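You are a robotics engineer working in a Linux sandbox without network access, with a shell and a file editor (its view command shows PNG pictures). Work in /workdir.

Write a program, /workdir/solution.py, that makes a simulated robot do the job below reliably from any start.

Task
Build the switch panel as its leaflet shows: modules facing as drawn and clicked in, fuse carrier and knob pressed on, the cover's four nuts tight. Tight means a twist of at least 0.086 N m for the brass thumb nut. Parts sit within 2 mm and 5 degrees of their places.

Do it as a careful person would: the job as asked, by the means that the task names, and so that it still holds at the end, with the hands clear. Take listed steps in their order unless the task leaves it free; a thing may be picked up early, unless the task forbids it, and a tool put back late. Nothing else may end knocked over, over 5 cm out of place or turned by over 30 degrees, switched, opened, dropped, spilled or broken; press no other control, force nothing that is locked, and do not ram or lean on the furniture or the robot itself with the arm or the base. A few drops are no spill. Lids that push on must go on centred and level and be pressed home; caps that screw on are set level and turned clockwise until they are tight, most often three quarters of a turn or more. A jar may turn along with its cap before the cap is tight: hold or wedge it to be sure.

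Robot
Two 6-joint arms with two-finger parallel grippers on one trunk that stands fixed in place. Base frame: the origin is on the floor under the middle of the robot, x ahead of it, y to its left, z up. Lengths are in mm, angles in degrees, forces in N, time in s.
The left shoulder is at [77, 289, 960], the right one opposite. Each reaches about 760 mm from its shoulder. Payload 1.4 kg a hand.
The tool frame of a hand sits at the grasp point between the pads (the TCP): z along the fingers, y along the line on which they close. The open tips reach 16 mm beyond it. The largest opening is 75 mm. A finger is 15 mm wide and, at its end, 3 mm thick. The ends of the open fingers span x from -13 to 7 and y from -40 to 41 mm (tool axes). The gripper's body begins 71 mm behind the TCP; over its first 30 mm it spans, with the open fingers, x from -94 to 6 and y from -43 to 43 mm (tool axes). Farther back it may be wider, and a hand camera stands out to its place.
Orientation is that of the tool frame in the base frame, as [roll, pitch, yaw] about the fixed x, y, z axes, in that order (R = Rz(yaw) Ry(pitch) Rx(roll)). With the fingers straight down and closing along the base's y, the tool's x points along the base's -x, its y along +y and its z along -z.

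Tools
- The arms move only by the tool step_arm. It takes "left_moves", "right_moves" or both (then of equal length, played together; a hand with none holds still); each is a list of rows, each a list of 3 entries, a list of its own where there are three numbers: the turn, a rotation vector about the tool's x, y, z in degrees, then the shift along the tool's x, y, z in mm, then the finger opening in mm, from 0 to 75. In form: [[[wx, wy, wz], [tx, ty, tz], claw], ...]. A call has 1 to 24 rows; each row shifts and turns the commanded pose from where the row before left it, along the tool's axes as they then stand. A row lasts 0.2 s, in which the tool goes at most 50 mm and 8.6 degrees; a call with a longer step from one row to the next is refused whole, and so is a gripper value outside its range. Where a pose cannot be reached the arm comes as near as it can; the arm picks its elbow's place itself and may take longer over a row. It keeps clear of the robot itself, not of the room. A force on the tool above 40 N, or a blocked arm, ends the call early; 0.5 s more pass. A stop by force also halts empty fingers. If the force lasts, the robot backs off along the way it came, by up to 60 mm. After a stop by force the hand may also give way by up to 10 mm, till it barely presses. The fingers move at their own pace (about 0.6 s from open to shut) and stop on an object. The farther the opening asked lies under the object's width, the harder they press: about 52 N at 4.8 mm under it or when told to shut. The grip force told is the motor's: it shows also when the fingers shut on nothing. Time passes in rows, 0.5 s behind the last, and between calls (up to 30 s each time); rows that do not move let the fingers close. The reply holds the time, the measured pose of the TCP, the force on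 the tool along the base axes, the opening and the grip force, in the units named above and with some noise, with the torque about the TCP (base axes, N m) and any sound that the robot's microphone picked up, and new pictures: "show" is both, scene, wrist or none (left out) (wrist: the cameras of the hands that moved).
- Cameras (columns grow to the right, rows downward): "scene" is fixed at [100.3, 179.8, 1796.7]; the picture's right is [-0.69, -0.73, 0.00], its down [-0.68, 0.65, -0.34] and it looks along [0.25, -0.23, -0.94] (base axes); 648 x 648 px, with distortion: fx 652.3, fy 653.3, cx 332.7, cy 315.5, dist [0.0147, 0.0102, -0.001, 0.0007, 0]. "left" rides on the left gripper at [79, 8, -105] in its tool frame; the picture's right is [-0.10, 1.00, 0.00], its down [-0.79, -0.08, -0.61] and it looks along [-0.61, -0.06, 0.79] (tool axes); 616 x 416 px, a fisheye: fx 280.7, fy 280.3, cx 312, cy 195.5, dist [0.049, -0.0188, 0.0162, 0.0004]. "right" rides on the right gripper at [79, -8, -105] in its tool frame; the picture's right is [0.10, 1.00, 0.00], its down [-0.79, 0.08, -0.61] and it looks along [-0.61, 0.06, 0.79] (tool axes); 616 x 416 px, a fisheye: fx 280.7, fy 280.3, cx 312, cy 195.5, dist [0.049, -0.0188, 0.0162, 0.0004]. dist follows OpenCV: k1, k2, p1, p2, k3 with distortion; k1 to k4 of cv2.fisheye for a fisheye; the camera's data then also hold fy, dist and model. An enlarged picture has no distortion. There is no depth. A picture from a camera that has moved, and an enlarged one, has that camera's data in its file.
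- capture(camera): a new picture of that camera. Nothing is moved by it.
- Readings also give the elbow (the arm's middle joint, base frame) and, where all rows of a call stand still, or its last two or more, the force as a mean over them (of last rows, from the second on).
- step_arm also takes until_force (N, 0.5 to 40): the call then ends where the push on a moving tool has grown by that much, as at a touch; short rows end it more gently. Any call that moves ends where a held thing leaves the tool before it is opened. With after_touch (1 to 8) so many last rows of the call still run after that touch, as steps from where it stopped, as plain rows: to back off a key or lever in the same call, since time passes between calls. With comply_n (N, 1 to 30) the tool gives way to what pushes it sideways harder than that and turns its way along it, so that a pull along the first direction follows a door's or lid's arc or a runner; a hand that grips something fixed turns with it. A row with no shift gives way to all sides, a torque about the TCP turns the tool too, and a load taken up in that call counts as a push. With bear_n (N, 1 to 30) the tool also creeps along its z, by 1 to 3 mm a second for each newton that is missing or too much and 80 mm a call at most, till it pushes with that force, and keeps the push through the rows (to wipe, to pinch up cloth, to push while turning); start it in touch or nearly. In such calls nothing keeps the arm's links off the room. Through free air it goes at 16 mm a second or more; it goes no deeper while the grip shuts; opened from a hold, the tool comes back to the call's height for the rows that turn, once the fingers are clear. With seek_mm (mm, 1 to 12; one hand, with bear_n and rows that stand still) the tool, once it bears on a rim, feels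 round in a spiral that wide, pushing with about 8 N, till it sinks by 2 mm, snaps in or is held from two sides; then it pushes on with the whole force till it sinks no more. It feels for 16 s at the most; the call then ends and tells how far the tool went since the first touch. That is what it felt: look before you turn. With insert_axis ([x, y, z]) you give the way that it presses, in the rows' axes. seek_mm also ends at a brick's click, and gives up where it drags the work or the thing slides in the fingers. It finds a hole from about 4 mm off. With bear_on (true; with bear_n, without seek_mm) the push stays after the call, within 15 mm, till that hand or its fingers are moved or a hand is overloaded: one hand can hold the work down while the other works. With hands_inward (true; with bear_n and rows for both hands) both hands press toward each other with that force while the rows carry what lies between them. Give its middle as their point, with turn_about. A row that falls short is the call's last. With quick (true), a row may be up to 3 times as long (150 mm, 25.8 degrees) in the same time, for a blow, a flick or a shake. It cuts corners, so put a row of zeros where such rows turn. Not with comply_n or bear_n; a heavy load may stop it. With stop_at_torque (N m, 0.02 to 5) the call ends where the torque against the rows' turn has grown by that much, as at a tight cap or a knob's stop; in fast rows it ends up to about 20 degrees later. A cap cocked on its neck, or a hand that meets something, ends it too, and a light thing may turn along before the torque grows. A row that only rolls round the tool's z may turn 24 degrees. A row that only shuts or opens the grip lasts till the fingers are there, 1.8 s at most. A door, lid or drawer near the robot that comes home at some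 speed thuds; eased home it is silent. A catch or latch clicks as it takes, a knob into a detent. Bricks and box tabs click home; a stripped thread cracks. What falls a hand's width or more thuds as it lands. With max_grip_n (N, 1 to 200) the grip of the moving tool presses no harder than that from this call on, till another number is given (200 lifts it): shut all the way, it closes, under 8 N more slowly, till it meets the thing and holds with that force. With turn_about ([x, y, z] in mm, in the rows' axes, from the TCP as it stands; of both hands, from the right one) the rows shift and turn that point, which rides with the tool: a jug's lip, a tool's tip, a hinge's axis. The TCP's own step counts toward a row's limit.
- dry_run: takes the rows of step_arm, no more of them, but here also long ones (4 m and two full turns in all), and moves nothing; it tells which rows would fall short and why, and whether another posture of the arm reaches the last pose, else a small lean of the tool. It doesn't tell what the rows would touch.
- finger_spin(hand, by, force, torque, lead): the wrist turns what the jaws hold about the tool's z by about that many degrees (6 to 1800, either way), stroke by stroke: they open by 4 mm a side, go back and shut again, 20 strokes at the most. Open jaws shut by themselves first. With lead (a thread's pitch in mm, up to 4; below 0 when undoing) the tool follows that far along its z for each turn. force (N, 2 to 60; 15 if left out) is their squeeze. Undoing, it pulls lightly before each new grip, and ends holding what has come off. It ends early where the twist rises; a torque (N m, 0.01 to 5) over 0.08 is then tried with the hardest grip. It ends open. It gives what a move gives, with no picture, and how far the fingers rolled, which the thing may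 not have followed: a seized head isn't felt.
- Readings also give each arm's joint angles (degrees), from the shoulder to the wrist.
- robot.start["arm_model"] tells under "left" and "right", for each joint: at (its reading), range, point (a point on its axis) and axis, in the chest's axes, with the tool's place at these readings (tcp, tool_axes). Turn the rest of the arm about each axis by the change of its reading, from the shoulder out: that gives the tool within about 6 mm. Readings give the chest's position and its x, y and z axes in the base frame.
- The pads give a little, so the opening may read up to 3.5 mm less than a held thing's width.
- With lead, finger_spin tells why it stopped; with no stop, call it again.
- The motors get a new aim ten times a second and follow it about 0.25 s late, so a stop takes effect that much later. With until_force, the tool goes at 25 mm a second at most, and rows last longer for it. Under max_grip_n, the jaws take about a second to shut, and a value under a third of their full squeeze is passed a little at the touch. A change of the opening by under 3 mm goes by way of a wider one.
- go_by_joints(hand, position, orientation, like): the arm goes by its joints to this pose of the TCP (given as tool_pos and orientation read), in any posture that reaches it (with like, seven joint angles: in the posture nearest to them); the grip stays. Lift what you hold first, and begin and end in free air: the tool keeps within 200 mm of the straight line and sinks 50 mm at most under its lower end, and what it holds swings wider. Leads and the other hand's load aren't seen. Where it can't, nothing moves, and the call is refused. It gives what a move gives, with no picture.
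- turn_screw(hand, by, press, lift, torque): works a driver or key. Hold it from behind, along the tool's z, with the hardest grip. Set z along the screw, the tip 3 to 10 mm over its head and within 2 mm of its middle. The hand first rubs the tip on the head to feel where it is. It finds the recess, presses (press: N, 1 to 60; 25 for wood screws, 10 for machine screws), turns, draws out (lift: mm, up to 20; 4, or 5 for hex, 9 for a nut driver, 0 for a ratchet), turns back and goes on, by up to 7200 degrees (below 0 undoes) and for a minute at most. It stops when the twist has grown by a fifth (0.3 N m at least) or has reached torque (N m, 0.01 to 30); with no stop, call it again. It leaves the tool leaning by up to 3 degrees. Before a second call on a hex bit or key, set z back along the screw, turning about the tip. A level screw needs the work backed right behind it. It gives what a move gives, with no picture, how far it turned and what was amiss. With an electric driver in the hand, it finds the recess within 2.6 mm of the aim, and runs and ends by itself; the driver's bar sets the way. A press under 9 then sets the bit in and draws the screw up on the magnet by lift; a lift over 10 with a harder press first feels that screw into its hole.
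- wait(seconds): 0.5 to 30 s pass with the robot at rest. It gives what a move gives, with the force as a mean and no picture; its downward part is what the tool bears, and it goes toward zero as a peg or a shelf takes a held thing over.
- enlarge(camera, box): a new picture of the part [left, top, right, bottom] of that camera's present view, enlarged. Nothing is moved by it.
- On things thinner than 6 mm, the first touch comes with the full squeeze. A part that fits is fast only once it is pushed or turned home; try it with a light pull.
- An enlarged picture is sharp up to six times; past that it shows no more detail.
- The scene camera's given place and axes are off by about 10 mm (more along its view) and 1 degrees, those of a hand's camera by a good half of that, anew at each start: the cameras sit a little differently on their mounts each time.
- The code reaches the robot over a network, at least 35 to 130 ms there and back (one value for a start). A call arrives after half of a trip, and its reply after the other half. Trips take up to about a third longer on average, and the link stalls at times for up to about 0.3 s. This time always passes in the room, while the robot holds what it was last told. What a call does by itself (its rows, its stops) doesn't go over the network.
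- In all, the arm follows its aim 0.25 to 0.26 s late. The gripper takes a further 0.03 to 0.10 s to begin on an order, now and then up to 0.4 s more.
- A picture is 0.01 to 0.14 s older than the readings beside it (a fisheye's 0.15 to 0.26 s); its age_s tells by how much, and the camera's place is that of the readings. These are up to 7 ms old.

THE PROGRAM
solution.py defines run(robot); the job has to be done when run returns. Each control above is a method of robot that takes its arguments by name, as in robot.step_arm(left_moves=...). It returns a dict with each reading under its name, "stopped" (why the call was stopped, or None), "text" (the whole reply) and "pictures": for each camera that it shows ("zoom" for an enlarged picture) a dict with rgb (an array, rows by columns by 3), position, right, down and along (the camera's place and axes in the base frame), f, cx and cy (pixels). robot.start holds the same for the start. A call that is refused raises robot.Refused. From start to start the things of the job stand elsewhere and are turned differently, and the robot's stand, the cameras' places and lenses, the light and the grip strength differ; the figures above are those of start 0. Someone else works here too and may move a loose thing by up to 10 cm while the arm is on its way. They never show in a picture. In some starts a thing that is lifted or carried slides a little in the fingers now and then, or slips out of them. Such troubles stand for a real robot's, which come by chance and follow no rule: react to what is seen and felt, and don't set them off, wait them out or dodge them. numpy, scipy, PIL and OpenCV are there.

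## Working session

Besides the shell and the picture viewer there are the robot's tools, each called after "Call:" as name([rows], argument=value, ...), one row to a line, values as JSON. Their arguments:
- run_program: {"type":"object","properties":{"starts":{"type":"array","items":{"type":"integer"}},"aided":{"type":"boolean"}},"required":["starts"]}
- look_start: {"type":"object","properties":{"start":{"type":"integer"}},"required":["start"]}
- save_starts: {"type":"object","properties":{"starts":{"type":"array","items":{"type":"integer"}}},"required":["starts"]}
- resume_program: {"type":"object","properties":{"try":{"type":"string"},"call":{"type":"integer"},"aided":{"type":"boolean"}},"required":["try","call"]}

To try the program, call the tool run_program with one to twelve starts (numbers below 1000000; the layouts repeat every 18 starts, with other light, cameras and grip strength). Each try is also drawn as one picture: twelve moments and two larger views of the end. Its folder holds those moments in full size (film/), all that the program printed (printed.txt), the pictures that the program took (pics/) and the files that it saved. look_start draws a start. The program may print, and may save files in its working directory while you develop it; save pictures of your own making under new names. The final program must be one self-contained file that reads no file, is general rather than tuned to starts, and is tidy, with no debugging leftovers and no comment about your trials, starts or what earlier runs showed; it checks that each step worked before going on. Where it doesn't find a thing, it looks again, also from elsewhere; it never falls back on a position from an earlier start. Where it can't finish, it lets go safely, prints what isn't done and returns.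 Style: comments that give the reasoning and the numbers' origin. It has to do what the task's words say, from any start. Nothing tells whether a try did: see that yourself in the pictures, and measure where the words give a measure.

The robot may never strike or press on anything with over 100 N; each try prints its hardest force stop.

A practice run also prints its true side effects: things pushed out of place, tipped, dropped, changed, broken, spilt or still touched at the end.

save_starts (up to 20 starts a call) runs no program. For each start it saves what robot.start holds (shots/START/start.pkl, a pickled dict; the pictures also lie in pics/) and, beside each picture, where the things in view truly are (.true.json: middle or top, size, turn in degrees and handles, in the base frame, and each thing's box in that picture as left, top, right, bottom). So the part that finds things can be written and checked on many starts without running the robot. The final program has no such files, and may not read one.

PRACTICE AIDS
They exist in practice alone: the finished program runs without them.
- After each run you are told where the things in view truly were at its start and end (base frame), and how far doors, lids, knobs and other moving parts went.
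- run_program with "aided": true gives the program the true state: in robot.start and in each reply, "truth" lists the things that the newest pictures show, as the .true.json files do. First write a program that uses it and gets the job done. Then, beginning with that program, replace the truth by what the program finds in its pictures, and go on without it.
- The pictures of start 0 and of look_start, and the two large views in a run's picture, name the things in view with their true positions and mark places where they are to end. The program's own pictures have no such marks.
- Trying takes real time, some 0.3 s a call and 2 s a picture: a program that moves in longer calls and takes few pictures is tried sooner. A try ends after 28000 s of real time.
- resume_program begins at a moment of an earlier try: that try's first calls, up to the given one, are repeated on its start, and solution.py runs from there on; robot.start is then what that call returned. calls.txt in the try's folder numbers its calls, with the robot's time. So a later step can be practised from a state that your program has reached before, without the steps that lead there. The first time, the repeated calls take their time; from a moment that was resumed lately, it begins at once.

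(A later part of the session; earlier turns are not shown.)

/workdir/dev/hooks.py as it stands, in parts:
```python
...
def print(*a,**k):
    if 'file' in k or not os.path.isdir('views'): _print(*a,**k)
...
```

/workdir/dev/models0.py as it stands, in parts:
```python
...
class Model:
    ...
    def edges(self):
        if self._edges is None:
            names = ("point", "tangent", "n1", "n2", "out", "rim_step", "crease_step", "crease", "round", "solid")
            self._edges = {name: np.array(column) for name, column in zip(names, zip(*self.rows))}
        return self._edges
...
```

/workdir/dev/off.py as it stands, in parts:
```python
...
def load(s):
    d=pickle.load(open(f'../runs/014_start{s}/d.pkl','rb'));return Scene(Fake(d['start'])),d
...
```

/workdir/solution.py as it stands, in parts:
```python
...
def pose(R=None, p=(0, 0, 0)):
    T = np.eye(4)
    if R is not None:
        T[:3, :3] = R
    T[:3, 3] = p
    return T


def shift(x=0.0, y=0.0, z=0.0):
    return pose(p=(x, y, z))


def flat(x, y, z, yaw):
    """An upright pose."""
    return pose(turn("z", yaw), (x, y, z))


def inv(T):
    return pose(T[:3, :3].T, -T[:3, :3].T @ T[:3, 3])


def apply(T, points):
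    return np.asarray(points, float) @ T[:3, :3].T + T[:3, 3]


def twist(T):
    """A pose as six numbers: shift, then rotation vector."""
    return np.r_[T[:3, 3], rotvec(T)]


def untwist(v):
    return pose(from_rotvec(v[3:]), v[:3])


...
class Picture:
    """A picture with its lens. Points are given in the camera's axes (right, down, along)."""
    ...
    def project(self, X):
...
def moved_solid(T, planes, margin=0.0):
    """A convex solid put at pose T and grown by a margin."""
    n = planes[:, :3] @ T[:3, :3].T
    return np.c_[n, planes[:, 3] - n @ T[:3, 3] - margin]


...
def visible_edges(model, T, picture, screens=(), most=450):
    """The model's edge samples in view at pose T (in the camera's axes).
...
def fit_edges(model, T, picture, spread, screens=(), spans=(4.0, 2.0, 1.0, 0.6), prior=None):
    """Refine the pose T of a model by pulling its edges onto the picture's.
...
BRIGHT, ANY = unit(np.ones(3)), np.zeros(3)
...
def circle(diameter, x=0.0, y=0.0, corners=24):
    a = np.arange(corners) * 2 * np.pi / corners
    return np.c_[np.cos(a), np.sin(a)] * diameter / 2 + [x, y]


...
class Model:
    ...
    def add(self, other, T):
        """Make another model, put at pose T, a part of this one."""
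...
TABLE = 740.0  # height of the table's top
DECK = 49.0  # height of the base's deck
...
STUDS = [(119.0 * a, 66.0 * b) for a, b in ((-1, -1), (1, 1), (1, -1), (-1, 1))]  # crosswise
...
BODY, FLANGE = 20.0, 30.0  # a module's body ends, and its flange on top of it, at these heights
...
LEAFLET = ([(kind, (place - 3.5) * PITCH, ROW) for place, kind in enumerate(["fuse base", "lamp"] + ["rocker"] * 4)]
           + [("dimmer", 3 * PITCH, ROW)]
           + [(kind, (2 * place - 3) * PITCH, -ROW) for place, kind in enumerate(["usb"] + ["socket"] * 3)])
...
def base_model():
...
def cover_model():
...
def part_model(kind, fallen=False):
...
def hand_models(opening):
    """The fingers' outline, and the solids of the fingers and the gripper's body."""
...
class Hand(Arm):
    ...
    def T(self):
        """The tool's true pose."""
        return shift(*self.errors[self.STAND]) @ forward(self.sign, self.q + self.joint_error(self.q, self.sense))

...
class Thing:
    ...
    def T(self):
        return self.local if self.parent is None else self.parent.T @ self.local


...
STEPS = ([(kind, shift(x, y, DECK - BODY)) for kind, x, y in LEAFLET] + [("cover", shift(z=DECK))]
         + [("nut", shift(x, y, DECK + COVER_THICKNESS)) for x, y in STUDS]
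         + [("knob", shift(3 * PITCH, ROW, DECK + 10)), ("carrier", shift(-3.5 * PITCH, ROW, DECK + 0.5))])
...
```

```bash
cd /workdir; sed -n 1105,1192p solution.py; sed -n 1994,2070p solution.py; n=$(grep -n "^class Thing" solution.py | cut -d: -f1); sed -n "$n,1080p" solution.py
```

```text
def taken(view, things):
    """A mask of where the hand and these things show in the picture."""
    return silhouette(view, [(view.body.corners, view.hand.T)] + [(thing.model.corners, thing.T) for thing in things])


def silhouette(view, placed):
    """A mask of where these pairs of solids (their corners) and pose show in the picture."""
    mask = np.zeros(view.picture.rgb.shape[:2], np.uint8)
    for solids, T in placed:
        for corners in solids:
            X = apply(inv(view.camera) @ T, corners)
            if len(X) <= 8:  # the fisheye bends long edges
                X = (X[:, None, None] + np.linspace(0, 0.5, 4)[:, None] * (X - X[:, None])[:, :, None]).reshape(-1, 3)
            uv = view.picture.project(X[X[:, 2] > 5])
            if len(uv) > 2:
                cv2.fillConvexPoly(mask, cv2.convexHull(np.clip(uv, -4000, 4000).astype(np.int32)), 1)
    return mask


# The large things as seen from above: the height of their top and its colours, outermost first.
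DRAWINGS = {
    "base": (DECK, [("neutral", rectangle(270, 165))] + [("warm", rectangle(178, 38, 0, y)) for y in (-ROW, ROW)]),
    "filled base": (DECK, [("neutral", rectangle(270, 165))]
                    + [("solid", rectangle(178, 38, 0, y)) for y in (-ROW, ROW)]),
    "cover": (COVER_REST + COVER_THICKNESS, [("solid", rectangle(277, 173)), ("brown", rectangle(277, 173))]
              + [("table", rectangle(181, 47, 0, y)) for y in (-ROW, ROW)]),
    "fallen cover": (DECK / 2, [("brown", rectangle(277, 173))]
                     + [("not brown", rectangle(181, 47, 0, y)) for y in (-ROW, ROW)]),
    "panel": (DECK + COVER_THICKNESS, [("brown", rectangle(277, 173))]
              + [("neutral", rectangle(181, 47, 0, y)) for y in (-ROW, ROW)]),
}


def locate_large(view, kind):
    """The score and the likeliest pose (to half a turn) of the top of the base or the cover, by its colours."""
    height, drawing = DRAWINGS[kind]
    plan, best = Plan(view, TABLE + height, 5.0), (0.0, None)
    names = list(dict.fromkeys(name for name, _ in drawing))
    for yaw in range(0, 180, 4):
        canvas = np.zeros((71, 71), np.uint8)
        for name, outline in drawing:
            corners = (outline @ turn("z", yaw)[:2, :2].T / plan.step + 35)[:, ::-1]
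            cv2.fillConvexPoly(canvas, np.round(corners * 16).astype(np.int32), names.index(name) + 1, shift=4)
        score = np.prod([plan.mean(name, (canvas == k + 1).astype(np.float32), 0.3)
                         for k, name in enumerate(names) if (canvas == k + 1).any()], axis=0)
        if score.max() > best[0]:
            index = np.unravel_index(score.argmax(), score.shape)
            best = score.max(), flat(*plan.place(index), TABLE + height, yaw)
    return best


def find_large(view, thing):
    """Find the base or the cover by its colours, then by its edges; tells whether that worked."""
    score, top = locate_large(view, "fallen cover" if thing.lost else thing.looks)
    if score < 0.2:
        return False
    rough = flat(*top[:2, 3], TABLE + COVER_REST * (thing.kind == "cover"), yaw_of(top))
    if thing.known:  # it is the arm that is in doubt
        fit = view.fit(thing, rough @ flat(0, 0, 0, 180 * round((yaw_of(thing.T) - yaw_of(rough)) / 180)))
        return fit.share > 0.7 and view.scene.absorb(view.hand, thing, fit)
    starts, spread = [rough @ flat(0, 0, 0, flip) for flip in range(0, SYMMETRY[thing.kind], 180)], (30, 0.2, 0.1, 6)
    if thing.lost:  # the cover may have fallen flat, or aslant on something
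        ray, spread = top[:3, 3] - view.camera[:3, 3], (30, 15, 6, 6)
        starts = [shift(*ray / ray[2] * higher) @ top for higher in (-24, -10, 8, 28)]
        starts += [top @ pose(turn(axis, way * tilt)) for axis, tilt in (("x", 16), ("y", 11)) for way in (-1, 1)]
    fits, last = [], thing.local
    for start in starts:
        view.scene.put(thing, start, None, spread)
        fits.append((view.fit(thing, start), start))
    fit, thing.local = max(fits, key=lambda entry: entry[0].share)
    plain = fit.share > 0.7 and fit.count > 120 and (thing.kind == "cover" or right_way_round(view, fit.T) > 0.03)
    if not (plain and view.scene.absorb(view.hand, thing, fit)):
        thing.known, thing.local = False, last
    return thing.known


def right_way_round(view, T):
    """How much better the base fits at pose T than after half a turn; the ribs between its slots make 0.05 to 0.1."""
    model = view.scene.base.model
    as_is, turned = (fit_edges(model, T @ flat(0, 0, 0, yaw), view.picture, (3, 3, 3, 1, 1, 1),
                               view.screens(view.scene.base), (2, 1, 0.6))
                     for yaw in (0, 180))
    return as_is.share - turned.share


def blobs(view, room):
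    def search(self, wanted):
        """Look where the wanted things were last and then all over the table, till they are known."""
        def distance(place):
            return min((np.linalg.norm(place[:2] - other) for other in last), default=np.inf)

        last = [thing.T[:2, 3] for thing in wanted if thing.lost]
        sweep = [(self.room.corner + offset, []) for offset in
                 ((200, -130), (170, -290), (60, -470), (110, -650), (110, -830),
                  (320, -830), (320, -700), (330, -130))]
        # A part that has fallen on the base or the cover makes no patch; it is sought there point by point.
        for thing, height in ((self.base, DECK + 5), (self.cover, COVER_THICKNESS)):
            if thing in self.scene.known and any(one.lost and one is not self.cover for one in wanted):
                sweep += [(apply(thing.T, (x, 0, 0))[:2],
                           [apply(thing.T, (x + dx, y, height + 15)) for dx in (-22, 22) for y in (-62, -21, 21, 62)])
                          for x in (-88, 0, 88)]
        # Nor does one that stands in the gap behind the base.
        behind = 103 * np.sign(self.base.T[0, 1])
        sweep += [(apply(self.base.T, (x, behind, 0))[:2],
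                   [np.r_[apply(self.base.T, (x + dx, behind, 0))[:2], TABLE + 15] for dx in (-22, 22)])
                  for x in (0, -88, 88)]
        sweep.sort(key=lambda entry: distance(entry[0]) + 100 * bool(entry[1]))
        for turned, self.room.right_end in ((0, -530), (50, -600), (-50, -650)):
            places = [(place, side, [np.r_[place, TABLE + 15]]) for side in (turned, turned - 50) for place in last]
            visited = []
            places += [(place, turned, tops) for place, tops in sweep]
            while places and not all(thing.known for thing in wanted):
                place, side, tops = places.pop(0)
                view = self.look_at(self.nearer(place)[0], place, turned=side)
                if view is None:
                    continue
                visited.append(place)
                self.bearings(view)
                if not self.cover.known:
                    find_large(view, self.cover)
                for point in self.take_stock(view, place, tops):
                    # What lies near the place where a thing was lost is looked at first.
                    first = distance(point) < 200
                    planned = visited + [entry[0] for entry in places if not first]
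                    if self.room.holds(point, 15) and all(np.linalg.norm(point[:2] - other) > 45 for other in planned):
                        places.insert(0 if first else len(places), (point[:2], turned, []))
                        visited.append(point[:2])
        missing = [thing.kind for thing in wanted if not thing.known]
        if missing:
            raise NotFound("not found: " + ", ".join(missing))


# ----------------------------------------------------------------------------------------------
# Picking things up, setting them down, and fitting them
# ----------------------------------------------------------------------------------------------

@dataclasses.dataclass
class Fitting:
    """How a kind of thing goes into its seat. Heights are those of its foot over the seat."""
    hover: float  # it is aimed from here, clear of all that stands round the seat
    depth: float  # the hand is sent down to here
    entered: float  # below this it is in
    within: float  # how near the aim has to be: about half of what the lead-in forgives
    release: float = 0.0  # it may be let go this high
    rim: float = 0.0  # where a small part comes to stand if it misses
    force: float = 0.0  # a part that is a tight fit is pushed in with this
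    catch: float = 0.0  # one that would stick half-way, and tip over there, is pushed on with this
    top: float = FLANGE  # the height (over its foot) of the face that is pressed
    spread: tuple = (4, 4)  # the fingers' opening for that, along and across it, to spare marks and holes


MODULE = Fitting(37, 8, BODY - 3.5, 0.9, 13.5)
FITTINGS = {"fuse base": dataclasses.replace(MODULE, catch=18, spread=(34, 12)),
            "lamp": dataclasses.replace(MODULE, catch=18, top=33),
            "rocker": dataclasses.replace(MODULE, top=33.2),
            "dimmer": dataclasses.replace(MODULE, spread=(24, 24)),
            "usb": dataclasses.replace(MODULE, spread=(24, 24)),
            "socket": dataclasses.replace(MODULE, spread=(30, 30)),
            # The fingertips come to rest on the modules, with the studs 2.5 mm into the cover's holes.
            "cover": Fitting(17, 6, 11.2, 1.0, 16, top=COVER_THICKNESS),
            "nut": Fitting(11, 2, 8, 0.6, rim=STUD_HEIGHT - COVER_THICKNESS),
            "knob": Fitting(13.5, 0, 6, 0.7, rim=10, force=8, top=15.2),
            "carrier": Fitting(13, 0, 5.5, 0.7, rim=9.5, force=12, top=22)}
class Thing:
    """Something with a pose T on its parent: a hand, another thing, or (None) the room."""

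    def __init__(self, kind, states):
        self.kind, self.looks, self.states = kind, kind, states
        self.model = base_model() if kind == "base" else cover_model() if kind == "cover" else part_model(kind)
        self.local, self.parent, self.known = np.eye(4), None, False
        self.origin = self.seat = None  # where it was picked up; the seat on the base that it is in
        self.turned, self.moves = 0.0, 0  # how far a nut has been screwed on; how often it was set down
        self.lost = self.fallen = False  # it was known before; it does not stand upright

    def bump(self, change):
        self.local = self.local @ untwist(change)

    @property
    def T(self):
        return self.local if self.parent is None else self.parent.T @ self.local


class Scene:
    # What a picture cannot tell however sharp it is: the models are only so exact.
    FLOOR = np.diag([0.1, 0.1, 0.25, 0.25, 0.25, 0.1]) ** 2

    def __init__(self, robot):
        size = len(Hand.SPREAD)
        self.hands = [Hand(robot, "right", 0), Hand(robot, "left", size)]
        kinds = ["base", "cover"] + [kind for kind, _, _ in LEAFLET] + ["knob", "carrier"] + ["nut"] * len(STUDS)
        self.things = [Thing(kind, 2 * size + 6 * k + np.arange(6)) for k, kind in enumerate(kinds)]
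        self.base, self.cover = self.things[:2]
        self.fixed, self.upset = [], set()  # kinds and seats of what is fitted; kinds of which one may have fallen
        self.P = np.diag(np.r_[Hand.SPREAD, Hand.SPREAD, np.zeros(6 * len(kinds))] ** 2)

    @property
    def known(self):
        return [thing for thing in self.things if thing.known]

    def held(self, hand):
        return next((thing for thing in self.known if thing.parent is hand), None)

    def put(self, thing, T, parent, spread):
        """Start afresh with a thing at pose T in the room."""
        thing.parent, thing.local, thing.known = parent, T if parent is None else inv(parent.T) @ T, True
        self.P[thing.states], self.P[:, thing.states] = 0, 0
        self.loosen(thing, spread)

    def lose(self, thing):
        """A thing has to be sought again; where it was last stays noted."""
        thing.local, thing.parent, thing.seat, thing.turned = thing.T, None, None, 0.0
        thing.known, thing.lost = False, True
        self.upset.add(thing.kind)

    def fix(self, thing, seat):
        """A thing that sits in its seat is a part of the base from now on."""
        self.base.model.add(thing.model, seat)
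        self.things.remove(thing)
        self.fixed.append((thing.kind, seat))

    def loosen(self, thing, spread):
        """The thing may have moved by this much (sideways, up, tilt, turn)."""
        R = np.kron(np.eye(2), thing.T[:3, :3])
        self.P[np.ix_(thing.states, thing.states)] += R.T @ np.diag(np.array(spread)[[0, 0, 1, 2, 2, 3]] ** 2.0) @ R

    def arrive(self, hand):
        """Before a picture: the part of the error that changes with the posture is partly forgotten."""
        moved = np.abs(hand.q - hand.seen_at).max() > 0.15
        kept, states = hand.nearness(hand.q) * (0.9 if moved else 0.99), hand.states[Hand.WANDER]
        hand.errors[Hand.WANDER] *= kept
        self.P[states] *= kept
        self.P[:, states] *= kept
        self.P[states, states] += (1 - kept ** 2) * Hand.SPREAD[Hand.WANDER] ** 2
        hand.seen_at = hand.q.copy()

    def expect(self, hand, thing):
        """The thing's pose in the hand's camera (None: the hand's own), and its change with each state."""
        H, local = np.zeros((6, len(self.P))), np.eye(4)
        while isinstance(thing, Thing):
            H[:, thing.states] = carry(local)
            local, thing = thing.local @ local, thing.parent or "room"
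        if thing == "room":
            tool, factors = hand.T, hand.factors(hand.q, hand.sense)
            J = np.kron(np.eye(2), tool[:3, :3].T) @ jacobian(hand.sign, hand.q + hand.joint_error(hand.q, hand.sense))
            H[:, hand.states[Hand.STAND]] = -carry(local)[:, :3]
            local = inv(tool) @ local
            H[:, hand.states[:24]] = -np.tile(carry(local) @ J, 4) * factors.ravel()
        T = inv(hand.eye) @ local
        H[:, hand.states[Hand.SEAT]] = -carry(T)
        return T, H

    def doubt(self, H):
        return H @ self.P @ H.T + self.FLOOR

    def absorb(self, hand, thing, fit, limit=30.0):
        """Take in a fit, unless it is too far (chi squared over limit) from what was expected."""
        total = np.zeros(len(self.P))
        for round_ in range(3):
            T, H = self.expect(hand, thing)
            S = self.doubt(H)
            gain = np.linalg.inv(fit.info @ S + np.eye(6))
            pull = gain @ (fit.info @ (twist(inv(T) @ fit.T) + H @ total) + fit.gradient)
            if round_ == 0 and pull @ S @ pull > limit:
                return False
            change = self.P @ H.T @ pull - total
            total += change
            for owner in self.hands + self.things:
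                owner.bump(change[owner.states])
        PH = self.P @ H.T
        self.P = self.P - PH @ gain @ fit.info @ PH.T
        self.P = (self.P + self.P.T) / 2
        return True


class View:
    """A picture from a hand's camera, with what is known of the scene."""

    def __init__(self, scene, hand, data):
        self.scene, self.hand, self.picture = scene, hand, Picture(data)
        self.fingers, self.body = hand_models(hand.width)
        scene.arrive(hand)

    @property
    def camera(self):
        return self.hand.T @ self.hand.eye

    def screens(self, but=None, near=None):
        """The solids that may hide a thing or a place, in the camera's axes, a little larger than life."""
        solids = [moved_solid(inv(self.hand.eye), planes, 1.2) for planes in self.body.solids]
        seen_from = inv(self.camera)
        near, size = (near, 35) if but is None else (but.T[:3, 3], but.model.radius)
        for thing in self.scene.known:
            if thing is not but and np.linalg.norm(thing.T[:3, 3] - near) < thing.model.radius + size + 60:
                # What a thing rests on, or what rests on it, hides it only with its true size.
                margin = -0.5 if but is not None and (but.parent is thing or thing.parent is but) else 0.8
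                solids += [moved_solid(seen_from @ thing.T, planes, margin) for planes in thing.model.solids]
        return solids

    def in_sight(self, points):
        """Which of these points lie in the picture, not behind the hand, and not at too flat a slant."""
        X = apply(inv(self.camera), points)
        free = self.picture.inside(self.picture.project(X), 8) & (unit(self.camera[:3, 3] - points)[:, 2] > 0.3)
        for planes in self.body.solids:
            free &= ~hidden(X, np.zeros(3), moved_solid(inv(self.hand.eye), planes, 2.0))
        return free

    def shows(self, thing):
        """The share of a thing that is in sight."""
        return self.in_sight(apply(thing.T, thing.model.edges["point"][::5])).mean()

    def screened(self, thing):
        """Whether other things hide most of a thing."""
        T = inv(self.camera) @ thing.T
        free, left = (len(visible_edges(thing.model, T, self.picture, screens)[0])
                      for screens in ((), self.screens(thing)))
        return free >= 20 and left < max(30, 0.4 * free)

    def clear_at(self, point):
        """Whether a part at this point would show whole, and steeply enough to read its marks."""
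        return (self.in_sight(at(circle(74, *point[:2], 10), point[2] + 5)).all()
                and unit(self.camera[:3, 3] - point)[2] > 0.5)

    def fit(self, thing, guess=None):
        """Fit a thing (None: the fingers), searching as far as its place is in doubt, or round a guess."""
        model, screens = (self.fingers, ()) if thing is None else (thing.model, self.screens(thing))
        prior, H = self.scene.expect(self.hand, thing)
        S = self.scene.doubt(H)
        T, spread = ((prior, 2.5 * np.sqrt(np.diag(S))) if guess is None
                     else (inv(self.camera) @ guess, np.repeat([20, 6], 3)))
        reach, swing = spread[:3].max(), np.radians(spread[3:].max()) * min(model.radius, 100)
        starts = [T]
        if reach + swing > 6:
            # The fingers are slid across the view at several depths. Other things are slid in the
            # directions that explain a shift across the view best: mostly over the table.
            if thing is None:
                axes, poses = np.eye(3)[:2], [shift(*unit(T[:3, 3]) * depth) @ T
                                              for depth in np.linspace(-reach, reach, 7)]
            else:
                across, doubt = np.linalg.svd(T[None, :3, 3])[2][1:], T[:3, :3] @ S[:3, :3] @ T[:3, :3].T
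                axes = (np.linalg.solve(across @ doubt @ across.T, across @ doubt) if guess is None
                        else self.camera[:2, :3])
                count = 1 + 2 * int(min(swing / max(1.5, reach / 7), 8))
                poses = [T @ pose(from_rotvec(thing.T[2, :3] * angle))
                         for angle in (np.arange(count) - count // 2) * 2 * spread[3:].max() / count]
            starts = [found for _, found in scan(model, poses, self.picture, axes, max(reach, 6), screens, 3)] or starts
        far = np.clip((reach + swing) / (1 if starts[0] is T else 4), 2, 8)
        fits = [fit_edges(model, start, self.picture, 4 * S, screens, np.geomspace(far, 0.6, 3 + int(far / 3)), prior)
                for start in starts]
        return max(fits, key=lambda fit: fit.share)

    def track(self, thing, least=0.55):
        """Refine a thing's pose, and with it the arm's; tells whether it was found."""
        fit = self.fit(thing)
        found = fit.share > least and fit.count >= 20 and self.scene.absorb(self.hand, thing, fit)
        return found


# ----------------------------------------------------------------------------------------------
# Finding things whose place is not known
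# ----------------------------------------------------------------------------------------------

def ramp(value, low, high):
    return np.clip((value - low) / (high - low), 0, 1)


def colours(rgb, grey):
    """How much each pixel looks like each kind of surface (0 to 1).

    Against the gripper's grey, log(red / blue) is about -0.37 on the table, under -0.9 on the fuse
    carrier, 0 on white, grey and black, over 0.5 on brown, red and yellow, 0.8 on wood and 1.3 on brass.
    """
    red, green, blue = np.moveaxis(np.log((rgb + 4.0) / grey), -1, 0)
    warm, reddish = red - blue, red - green
    table = ramp(warm, -0.12, -0.24) * ramp(warm, -0.85, -0.65) * ramp(blue - green, 0.0, 0.06)
    yellow = ramp(green - blue, 0.2, 0.4) * ramp(reddish - 0.6 * warm, 0.0, -0.1) * ramp(warm, 0.2, 0.4)
    brown = ramp(reddish, 0.12, 0.25) * (1 - yellow)
    return {"table": table, "solid": 1 - table, "neutral": ramp(np.abs(warm), 0.25, 0.13),
            "blue": ramp(warm, -0.65, -0.85), "brass": yellow * ramp(warm, 0.88, 1.1),
            "brown": brown, "not brown": 1 - brown, "warm": ramp(warm, 0.2, 0.4)}


class Plan:
```

View /workdir/dev/v/b.png

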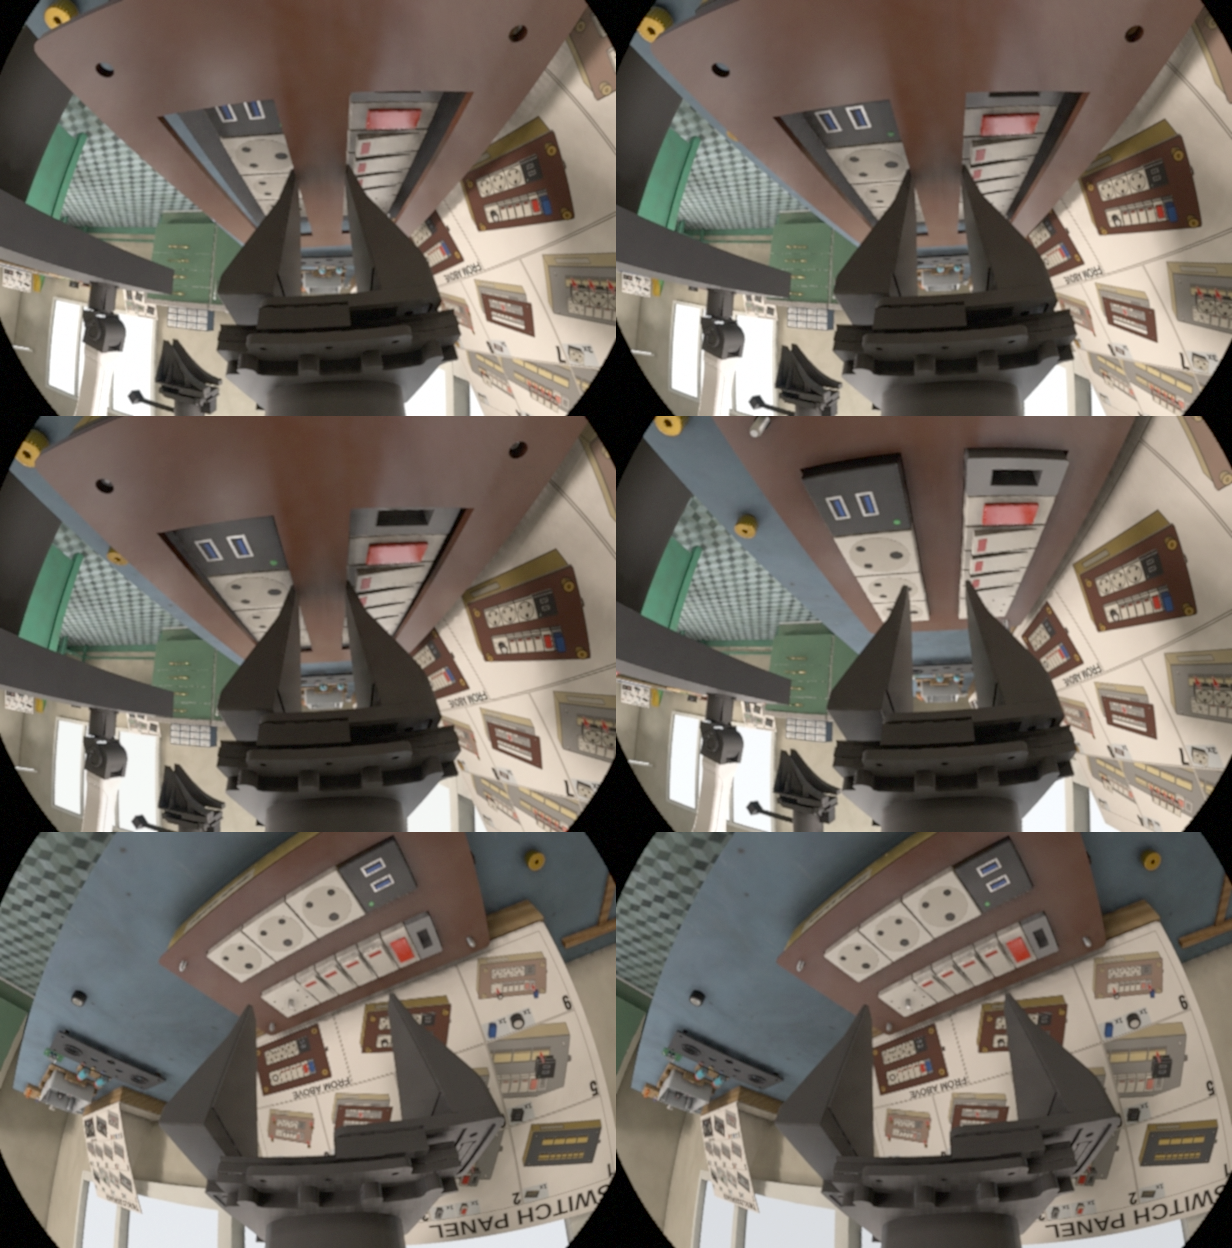

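```bash
cd /workdir; cat runs/047_start223/pics/1165_left.json; n=$(grep -n "^def cover_model" solution.py | cut -d: -f1); sed -n "$n,$((n+32))p" solution.py; n=$(grep -n "^class Picture" solution.py | cut -d: -f1); sed -n "$n,$((n+22))p" solution.py;  n=$(grep -n "^def fit_edges" solution.py | cut -d: -f1); sed -n "$((n-62)),$((n+62))p" solution.py; n=$(grep -n "    def reading" solution.py | cut -d: -f1); sed -n "$n,$((n+32))p" solution.py; grep -n "^STUDS\|^DECK\|^PITCH\|^COVER_\|^TABLE\|^LEAFLET\|^SYMMETRY" -A1 solution.py
```

```text
{"position": [410.1, 103.2, 980.1], "right": [0.593, 0.8012, 0.0801], "down": [0.4058, -0.3833, 0.8297], "along": [0.6954, -0.4594, -0.5525], "f": 280.7, "cx": 312.0, "cy": 195.5, "fy": 280.3, "dist": [0.049, -0.0188, 0.0162, 0.0004], "model": "fisheye", "age_s": 0.227}def cover_model():
    model = Model(2.5)
    model.block(rectangle(277.5, 173), 0, COVER_THICKNESS, WARM, sides=False)
    for y in (-ROW, ROW):
        model.hole(rectangle(181.5, 2 * ROW - COVER_BAR, 0, y), 0, COVER_THICKNESS, WARM, WARM)
    # The windows leave five bars to hide things; the plate as a whole does not.
    model.solids, model.corners = [], []
    model.edges["solid"][:] = -1
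    for bar in ([rectangle(48, 173, x, 0) for x in (-114.7, 114.7)]
                + [rectangle(182, 25.8, 0, y) for y in (-73.6, 0, 73.6)]):
        model.solid(np.r_[at(bar, 0.5), at(bar, COVER_THICKNESS - 0.5)])
    return model


@functools.cache
def part_model(kind, fallen=False):
    model = Model(0.9 if kind == "carrier" else 1.5)  # the fingers leave little of the carrier in view
    if kind == "carrier":
        model.block(rectangle(9.2, 22.4), 1.8, 10, ANY)  # the plug, above its chamfer
    elif kind == "knob":
        model.block(circle(24.1), 0, 15.2, DARK, 2.4, foot=0.5)
    elif kind == "nut":
        model.block(circle(12), 0, 4, WARM)
    else:
        model.block(rectangle(WIDTH[kind], LENGTH), BODY, FLANGE, ANY if kind in GREY else BRIGHT,
                    0.2 if kind == "fuse base" else 1.1)
        body = rectangle(WIDTH[kind] - 3.2, 38)
        if fallen:  # the chamfered foot and the flange's underside are in view then
            model.block(body, 0, BODY, DARK, foot=3.0)
            model.mark(at(body[::-1], BODY), DARK)
        else:
            model.block(body, 1.5, BODY, DARK, bottom=False)
    model.detail = True
class Picture:
    """A picture with its lens. Points are given in the camera's axes (right, down, along)."""

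    def __init__(self, data):
        self.rgb = np.asarray(data["rgb"])[..., :3]
        self.f = np.array([data["f"], data.get("fy", data["f"])], float)
        self.c = np.array([data["cx"], data["cy"]], float)
        self.dist = data["dist"] if data.get("model") == "fisheye" else None
        self.told = pose(Rotation.from_matrix(np.array([data["right"], data["down"], data["along"]]).T).as_matrix(),
                         data["position"])
        self.smooth = cv2.GaussianBlur(self.rgb.astype(np.float32), (0, 0), 0.8)
        self.sloped = {}

    def project(self, X):
        X = np.asarray(X, float)
        if self.dist is None:
            return X[..., :2] / np.maximum(X[..., 2:], 1e-3) * self.f + self.c
        r = np.hypot(X[..., 0], X[..., 1])[..., None] + 1e-9
        a = np.arctan2(r, X[..., 2:])
        k, a2 = self.dist, a * a
        return X[..., :2] / r * a * (1 + a2 * (k[0] + a2 * (k[1] + a2 * (k[2] + a2 * k[3])))) * self.f + self.c

    def inside(self, uv, margin=3):
    for k, planes in enumerate(model.solids):
        keep = keep[(e["solid"][keep] == k) | ~hidden(point[keep], eye, planes, -0.2)]
    X = apply(T, point)
    for planes in screens:
        keep = keep[~hidden(X[keep], np.zeros(3), planes)]
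    keep = thinned(keep, most)
    step = np.where(rim[:, None], e["rim_step"], e["crease_step"])
    return point[keep], e["tangent"][keep], out[keep], step[keep], e["detail"][keep]


def edge_normals(picture, T, point, tangent, out):
    """Pixel positions, outward unit normals in the picture, and pixels per mm."""
    X = apply(T, point)
    uv = picture.project(X)
    along = unit(picture.project(X + 0.1 * tangent @ T[:3, :3].T) - uv)
    normal = np.c_[-along[:, 1], along[:, 0]]
    across = ((picture.project(X + 0.1 * out @ T[:3, :3].T) - uv) * normal).sum(1) / 0.1
    return uv, normal * np.sign(across)[:, None], np.abs(across)


def edge_responses(picture, uv, normal, step, span):
    """How much the picture looks like the expected edge at each pixel offset along the normal."""
    offsets = np.arange(-span - 1, span + 2)
    along = np.c_[normal[:, 1], -normal[:, 0]]
    line = uv[:, None] + offsets[None, :, None] * normal[:, None]
    profile = sum(picture.sample(line + k * along[:, None]) for k in (-1.5, 0, 1.5)) / 3
    # Relative to the local brightness, so that light and shade count alike.
    slope = (profile[:, :-2] - profile[:, 2:]) / (profile[:, 1:-1].mean(2, keepdims=True) + 25)
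    signed = (slope * step[:, None]).sum(2)
    return np.where(step.any(1)[:, None], np.maximum(signed, 0), np.linalg.norm(slope, axis=2))


def edge_peaks(response, count=3, least=0.045):
    """Sub-pixel offsets and strengths of each row's strongest peaks."""
    a, b, c = response[:, :-2], response[:, 1:-1], response[:, 2:]
    height = np.where((b >= a) & (b > c) & (b > least), b, 0)
    best = np.argsort(-height, axis=1)[:, :count]
    a, b, c, height = (np.take_along_axis(m, best, 1) for m in (a, b, c, height))
    offset = best + 1 - response.shape[1] // 2 + np.clip(0.5 * (a - c) / np.minimum(a - 2 * b + c, -1e-6), -0.5, 0.5)
    return offset, np.where(height > 0.3 * height[:, :1], height, 0)


def pixel_jacobian(picture, T, point, normal):
    """Change of each point's offset along its normal with a twist of the model about its origin."""
    X = apply(T, point)
    uv = picture.project(X)
    g = np.stack([((picture.project(X + 0.05 * T[:3, k]) - uv) * normal).sum(1) / 0.05 for k in range(3)], 1)
    return np.c_[g, np.radians(np.cross(point, g))]


class Fit:
    """A model's pose T in the camera's axes, with the share and number of edge samples found.

    details is the share found of the marks that tell kinds and turns apart. info and gradient are
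    the normal equations that the picture alone gives at T.
    """

    def __init__(self, T, share=0.0, count=0, details=0.0, info=None, gradient=None):
        self.T, self.share, self.count, self.details = T, share, count, details
        self.info, self.gradient = info, gradient


def fit_edges(model, T, picture, spread, screens=(), spans=(4.0, 2.0, 1.0, 0.6), prior=None):
    """Refine the pose T of a model by pulling its edges onto the picture's.

    spread: how far (6 numbers or a covariance, in the model's axes) it may lie from the prior pose.
    spans: how far (mm) to either side the edges are sought in each round.
    """
    spread = np.asarray(spread, float)
    pull = np.linalg.inv(spread) if spread.ndim == 2 else np.diag(spread ** -2.0)
    prior = T if prior is None else prior
    for span_mm in spans:
        point, tangent, out, step, detail = visible_edges(model, T, picture, screens)
        if len(point) < 12:
            return Fit(T)
        uv, normal, scale = edge_normals(picture, T, point, tangent, out)
        span = int(max(3, span_mm * np.median(scale)))
        offset, strength = edge_peaks(edge_responses(picture, uv, normal, step, span + 1))
        J = pixel_jacobian(picture, T, point, normal)
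        # Neighbouring samples share their errors, so the picture counts as 40 samples at the most.
        worth = min(1.0, 40.0 / len(point))
        for width in np.geomspace(max(span / 2, 1.0), max(span / 6, 0.6), 4):
            miss = offset - ((picture.project(apply(T, point)) - uv) * normal).sum(1)[:, None]
            liking = np.sqrt(np.minimum(strength, 0.5) / 0.5) / (1 + (miss / width) ** 2) ** 2
            pick = liking.argmax(1)[:, None]
            miss, weight = np.take_along_axis(miss, pick, 1)[:, 0], np.take_along_axis(liking, pick, 1)[:, 0]
            w = weight * worth / max(0.5, width / 2) ** 2
            info, gradient = J.T @ (J * w[:, None]), J.T @ (w * miss)
            change = np.linalg.solve(info + pull, gradient + pull @ twist(inv(T) @ prior))
            T = T @ untwist(change)
    found = (weight > 0) & (np.abs(miss) < np.maximum(1.3, 0.3 * scale))
    return Fit(T, found.mean(), found.sum(), (found[detail].sum() + 2) / (detail.sum() + 3), info,
               gradient - info @ change)


def scan(model, poses, picture, axes, reach, screens=(), keep=2):
    """Slide each of the poses along two axes (camera's axes) by up to reach; the best few places."""
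    grid = np.stack(np.meshgrid(*[np.linspace(-reach, reach, 21)] * 2), -1).reshape(-1, 2)
    found, slopes = [], None
    for T in poses:
        point, tangent, out, step, _ = visible_edges(model, T, picture, screens, 120)
        if len(point) < 12:
            continue
        uv, normal, scale = edge_normals(picture, T, point, tangent, out)
        # The picture is blurred so that no edge falls between the grid's places.
        slopes = slopes or picture.slopes(max(0.8, round(0.15 * reach * np.median(scale)) * 0.4))
        moves = np.array([picture.project(apply(T, point) + axis) - uv for axis in axes])
        where = (uv + (grid @ moves.reshape(2, -1)).reshape(len(grid), -1, 2)).astype(np.float32)
        dx, dy = (np.moveaxis(cv2.remap(slope, where, None, cv2.INTER_LINEAR), 2, 0).copy() for slope in slopes)
        (nx, ny), step = normal.T.astype(np.float32), step.T[:, None].astype(np.float32)
        across, along = dx * nx + dy * ny, np.sqrt(((dx * ny - dy * nx) ** 2).sum(0))
        strength = np.where(step.any(0), -(across * step).sum(0), np.sqrt((across ** 2).sum(0)))
        score = (np.maximum(strength - along, 0) / (np.abs(strength) + 0.15)).sum(1) / (len(point) + 10)
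        for _ in range(keep):
            best = score.argmax()
            found.append((score[best], shift(*grid[best] @ axes) @ T))
            score[np.linalg.norm(grid - grid[best], axis=1) < reach / 3] = -1
    return sorted(found, key=lambda entry: -entry[0])[:keep]


# ----------------------------------------------------------------------------------------------
# Shapes of the things (measured in enlarged pictures). A thing's origin is the middle of its
# underside; x runs to the right and y upward in the leaflet's drawing.
# ----------------------------------------------------------------------------------------------
bash: 195
805: arithmetic syntax error in expression (error token is "805")
```

```bash
cd /workdir; cat > dev/t223.py <<'E'
import sys,json,cv2,numpy as np,copy
sys.path.insert(0,'/workdir')
from solution import *
from scipy.optimize import least_squares
def pic(n,side='left'):
    d=json.load(open(f'/workdir/runs/047_start223/pics/{n}_{side}.json'));d['rgb']=cv2.imread(f'/workdir/runs/047_start223/pics/{n}_{side}.png')[...,::-1].copy();return Picture(d)
print(STUDS,DECK,LEAFLET,TABLE)
base=base_model()
for k,s in STEPS[:11]: base.add(part_model(k),s)
def pnp(p,P,uv):
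    best=None
    for yaw in (90,-90):
        T0=inv(p.told)@flat(542,38,TABLE,yaw)
        r=least_squares(lambda x:np.r_[(p.project(apply(T0@untwist(x),P))-uv).ravel(),x*0.02],np.zeros(6))
        if best is None or r.cost<best[0]: best=r.cost,T0@untwist(r.x)
    print('pnp',best[0]);return best[1]
L={k:(x,y) for k,x,y in LEAFLET}
so=sorted((x,y) for k,x,y in LEAFLET if k=='socket')
top=DECK-BODY+FLANGE
u=L['usb'];far=max(so,key=lambda s:abs(s[0]-u[0]));near=min(so,key=lambda s:abs(s[0]-u[0]))
out=[]
for n,P,uv in ((1161,[(*u,top),(*far,top),(*L['fuse base'],top),(*L['dimmer'],top),(*L['lamp'],top+2),(*near,top)],[(378,42),(242,129),(424,106),(289,168),(401,118),(334,70)]),
               (1165,[(*u,top),(*far,top),(*L['fuse base'],top),(*L['dimmer'],top),(*L['lamp'],top+2),(*near,top)],[(378,42),(242,129),(424,106),(289,168),(401,118),(334,70)]),
               (1153,[(*u,top),(*L['fuse base'],top),(*L['lamp'],top+2),(*near,top),(*so[1],top)],[(235,91),(400,62),(394,98),(252,138),(266,174)])):
    p=pic(n);T=pnp(p,np.array(P,float),np.array(uv,float))
    cover=cover_model()
    eye=pose(np.array([[-0.10,1,0],[-0.79,-0.08,-0.61],[-0.61,-0.06,0.79]]).T,(79,8,-105))
    scr=[moved_solid(inv(eye),pl,1.2) for pl in hand_models(75 if n>1153 else 30)[1].solids]
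    for _ in range(3):
        f=fit_edges(base,T,p,(5,5,5,3,3,3),scr+[moved_solid(T@shift(z=DECK),pl,-0.5) for pl in cover.solids]);T=f.T
    print(n,'base',f.share,f.count)
    for name in ('warm','any'):
        if name=='any': cover.edges['rim_step'][:]=ANY
        s2=scr+[moved_solid(T,pl,-0.5) for pl in base.solids]
        g=fit_edges(cover,T@shift(z=DECK),p,(.6,.6,8,3,3,2),s2)
        print(n,name,g.share,g.count,twist(inv(T@shift(z=DECK))@g.T).round(1))
    im=cv2.resize((255*(p.rgb[...,::-1]/255)**.7).astype(np.uint8),None,fx=1.5,fy=1.5)
    for m,TT,c,s in ((cover,g.T,(0,255,0),s2),):
        pts=visible_edges(m,TT,p,s)[0]
        for q in p.project(apply(TT,pts)): cv2.circle(im,tuple((q*1.5+.25).round().astype(int)),1,c,-1)
    out.append(im[:380])
cv2.imwrite('/workdir/dev/v/b.png',np.vstack(out))
E
python3 dev/t223.py; sed -n 195,225p solution.py; sed -n 800,830p solution.py
```

```text
[(-119.0, -66.0), (119.0, 66.0), (119.0, -66.0), (-119.0, 66.0)] 49.0 [('fuse base', -78.75, 37.0), ('lamp', -56.25, 37.0), ('rocker', -33.75, 37.0), ('rocker', -11.25, 37.0), ('rocker', 11.25, 37.0), ('rocker', 33.75, 37.0), ('dimmer', 67.5, 37.0), ('usb', -67.5, -37.0), ('socket', -22.5, -37.0), ('socket', 22.5, -37.0), ('socket', 67.5, -37.0)] 740.0
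pnp 27.911058033061394
1161 base 0.8622222222222222 388
1161 warm 0.4777777777777778 215 [-0.3 -0.2 -0.1 -1.   0.8  0.5]
1161 any 0.9533333333333334 429 [-0.1 -0.4 -0.3 -0.6  0.8  0.4]
pnp 27.909617960931087
1165 base 0.8555555555555555 385
1165 warm 0.47555555555555556 214 [-0.2 -0.1 -0.2 -0.9  0.8  0.5]
1165 any 0.9622222222222222 433 [-0.1 -0.3 -0.4 -0.5  0.8  0.4]
pnp 10.431398586811298
1153 base 0.7555555555555555 340
1153 warm 0.5549738219895288 212 [-0.3  0.2 -0.8  0.   0.1  0.1]
1153 any 0.8272251308900523 316 [-0.6  0.7 -0.9 -0.5  0.1 -0. ]
        def reading(name):
            return np.array(reply[f"{self.side}_{name}"], float)

        self.reply, self.moment, self.width = reply, reading("moment"), float(reading("grip_width"))
        # The angles are rounded to 0.1 degrees; the tool's position tells them more finely.
        q = np.delete(reading("joint angles"), 2)
        J = jacobian(self.sign, q)[:3]
        self.q = q + J.T @ np.linalg.solve(J @ J.T + 4 * np.eye(3), reading("tool_pos") - forward(self.sign, q)[:3, 3])

    def lose_step(self):
        """The commanded pose now lies somewhere near where the arm stands."""
        self.aim, self.goal, self.way, self.in_step = self.q.copy(), self.q.copy(), np.zeros(6), False

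    def fall_in_step(self):
        """Make sure of the commanded pose; only go_by_joints sets it outright. For free air."""
        q = np.clip(self.aim, JOINT_LOW - [0, 0, 4, 0, 0, 0], JOINT_HIGH)
        T = forward(self.sign, q)
        with contextlib.suppress(self.robot.Refused):
            self.note(self.robot.go_by_joints(
                hand=self.side, position=T[:3, 3].tolist(), like=np.insert(q, 2, 0).tolist(),
                orientation=Rotation.from_matrix(T[:3, :3]).as_euler("xyz", degrees=True).tolist()))
            self.aim, self.in_step = q, True

    def play(self, aims, pace=1.0, **options):
        """Lead the aim through these joint angles; pace is the share of the longest row allowed."""
        steps, last = [], self.aim
        for aim in np.clip(aims, JOINT_LOW - [0, 0, 4, 0, 0, 0], JOINT_HIGH):
            for count in itertools.count(1):
                between = np.linspace(last, aim, count + 1)
                T = forward(self.sign, between)
                rows = np.array([twist(inv(a) @ b) for a, b in zip(T, T[1:])])
        return backward(self.sign, shift(*-self.errors[self.STAND]) @ T) - self.errors[self.OFFSET]

    def rough_links(self, q):
        return [shift(*self.errors[self.STAND]) @ T for T in links(self.sign, q + self.errors[self.OFFSET])]

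    def reading(self, T, sense=0):
        q = self.rough_reading(T)
        if spare(q) < -1:
            raise Trouble(f"a pose is out of the {self.side} arm's reach")
        return q + self.errors[self.OFFSET] - self.joint_error(q, sense)

    def lower(self, T, within, lever=0.0, rise=16.0):
        """Come down onto the pose T from above, each joint slowly and from a known side.

        Friction and play then act alike each time, so what one approach misses by, the next makes
        good. Joints that a descent hardly turns are given a run-up. It is near enough when no point
        up to lever from the tool is off by more than within.
        """
        run = self.reading(T) - self.reading(shift(z=rise) @ T)
        J = jacobian(self.sign, self.reading(T))
        way = np.where(run < 0, -1.0, 1.0)
        way[[0, 4, 5]] = 1, -np.sign(J[:3, 0] @ J[:3, 4]), 1  # so that the run-ups partly cancel
        run = way * np.maximum(np.abs(run), 2 * PLAY + 0.9)
        run[1] -= max(0.0, rise + J[2] @ run) / J[2, 1]
        goal = self.reading(T, way)
        for _ in range(3):
            # A joint that the arm's weight helps along needs little lead, and that much more to be drawn back.
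            more = way * np.maximum(FRICTION - np.where(way > 0, self.lag[1], -self.lag[-1]), 0)
            self.follow([goal - run - more] * 2 + [goal - left * run for left in (0.7, 0.42, 0.22, 0.09, 0.02, 0, 0)])
            self.learn()
            if np.linalg.norm(J @ (self.q - goal) * [1, 1, 0.4, 0, 0, np.radians(lever)]) < within:
```

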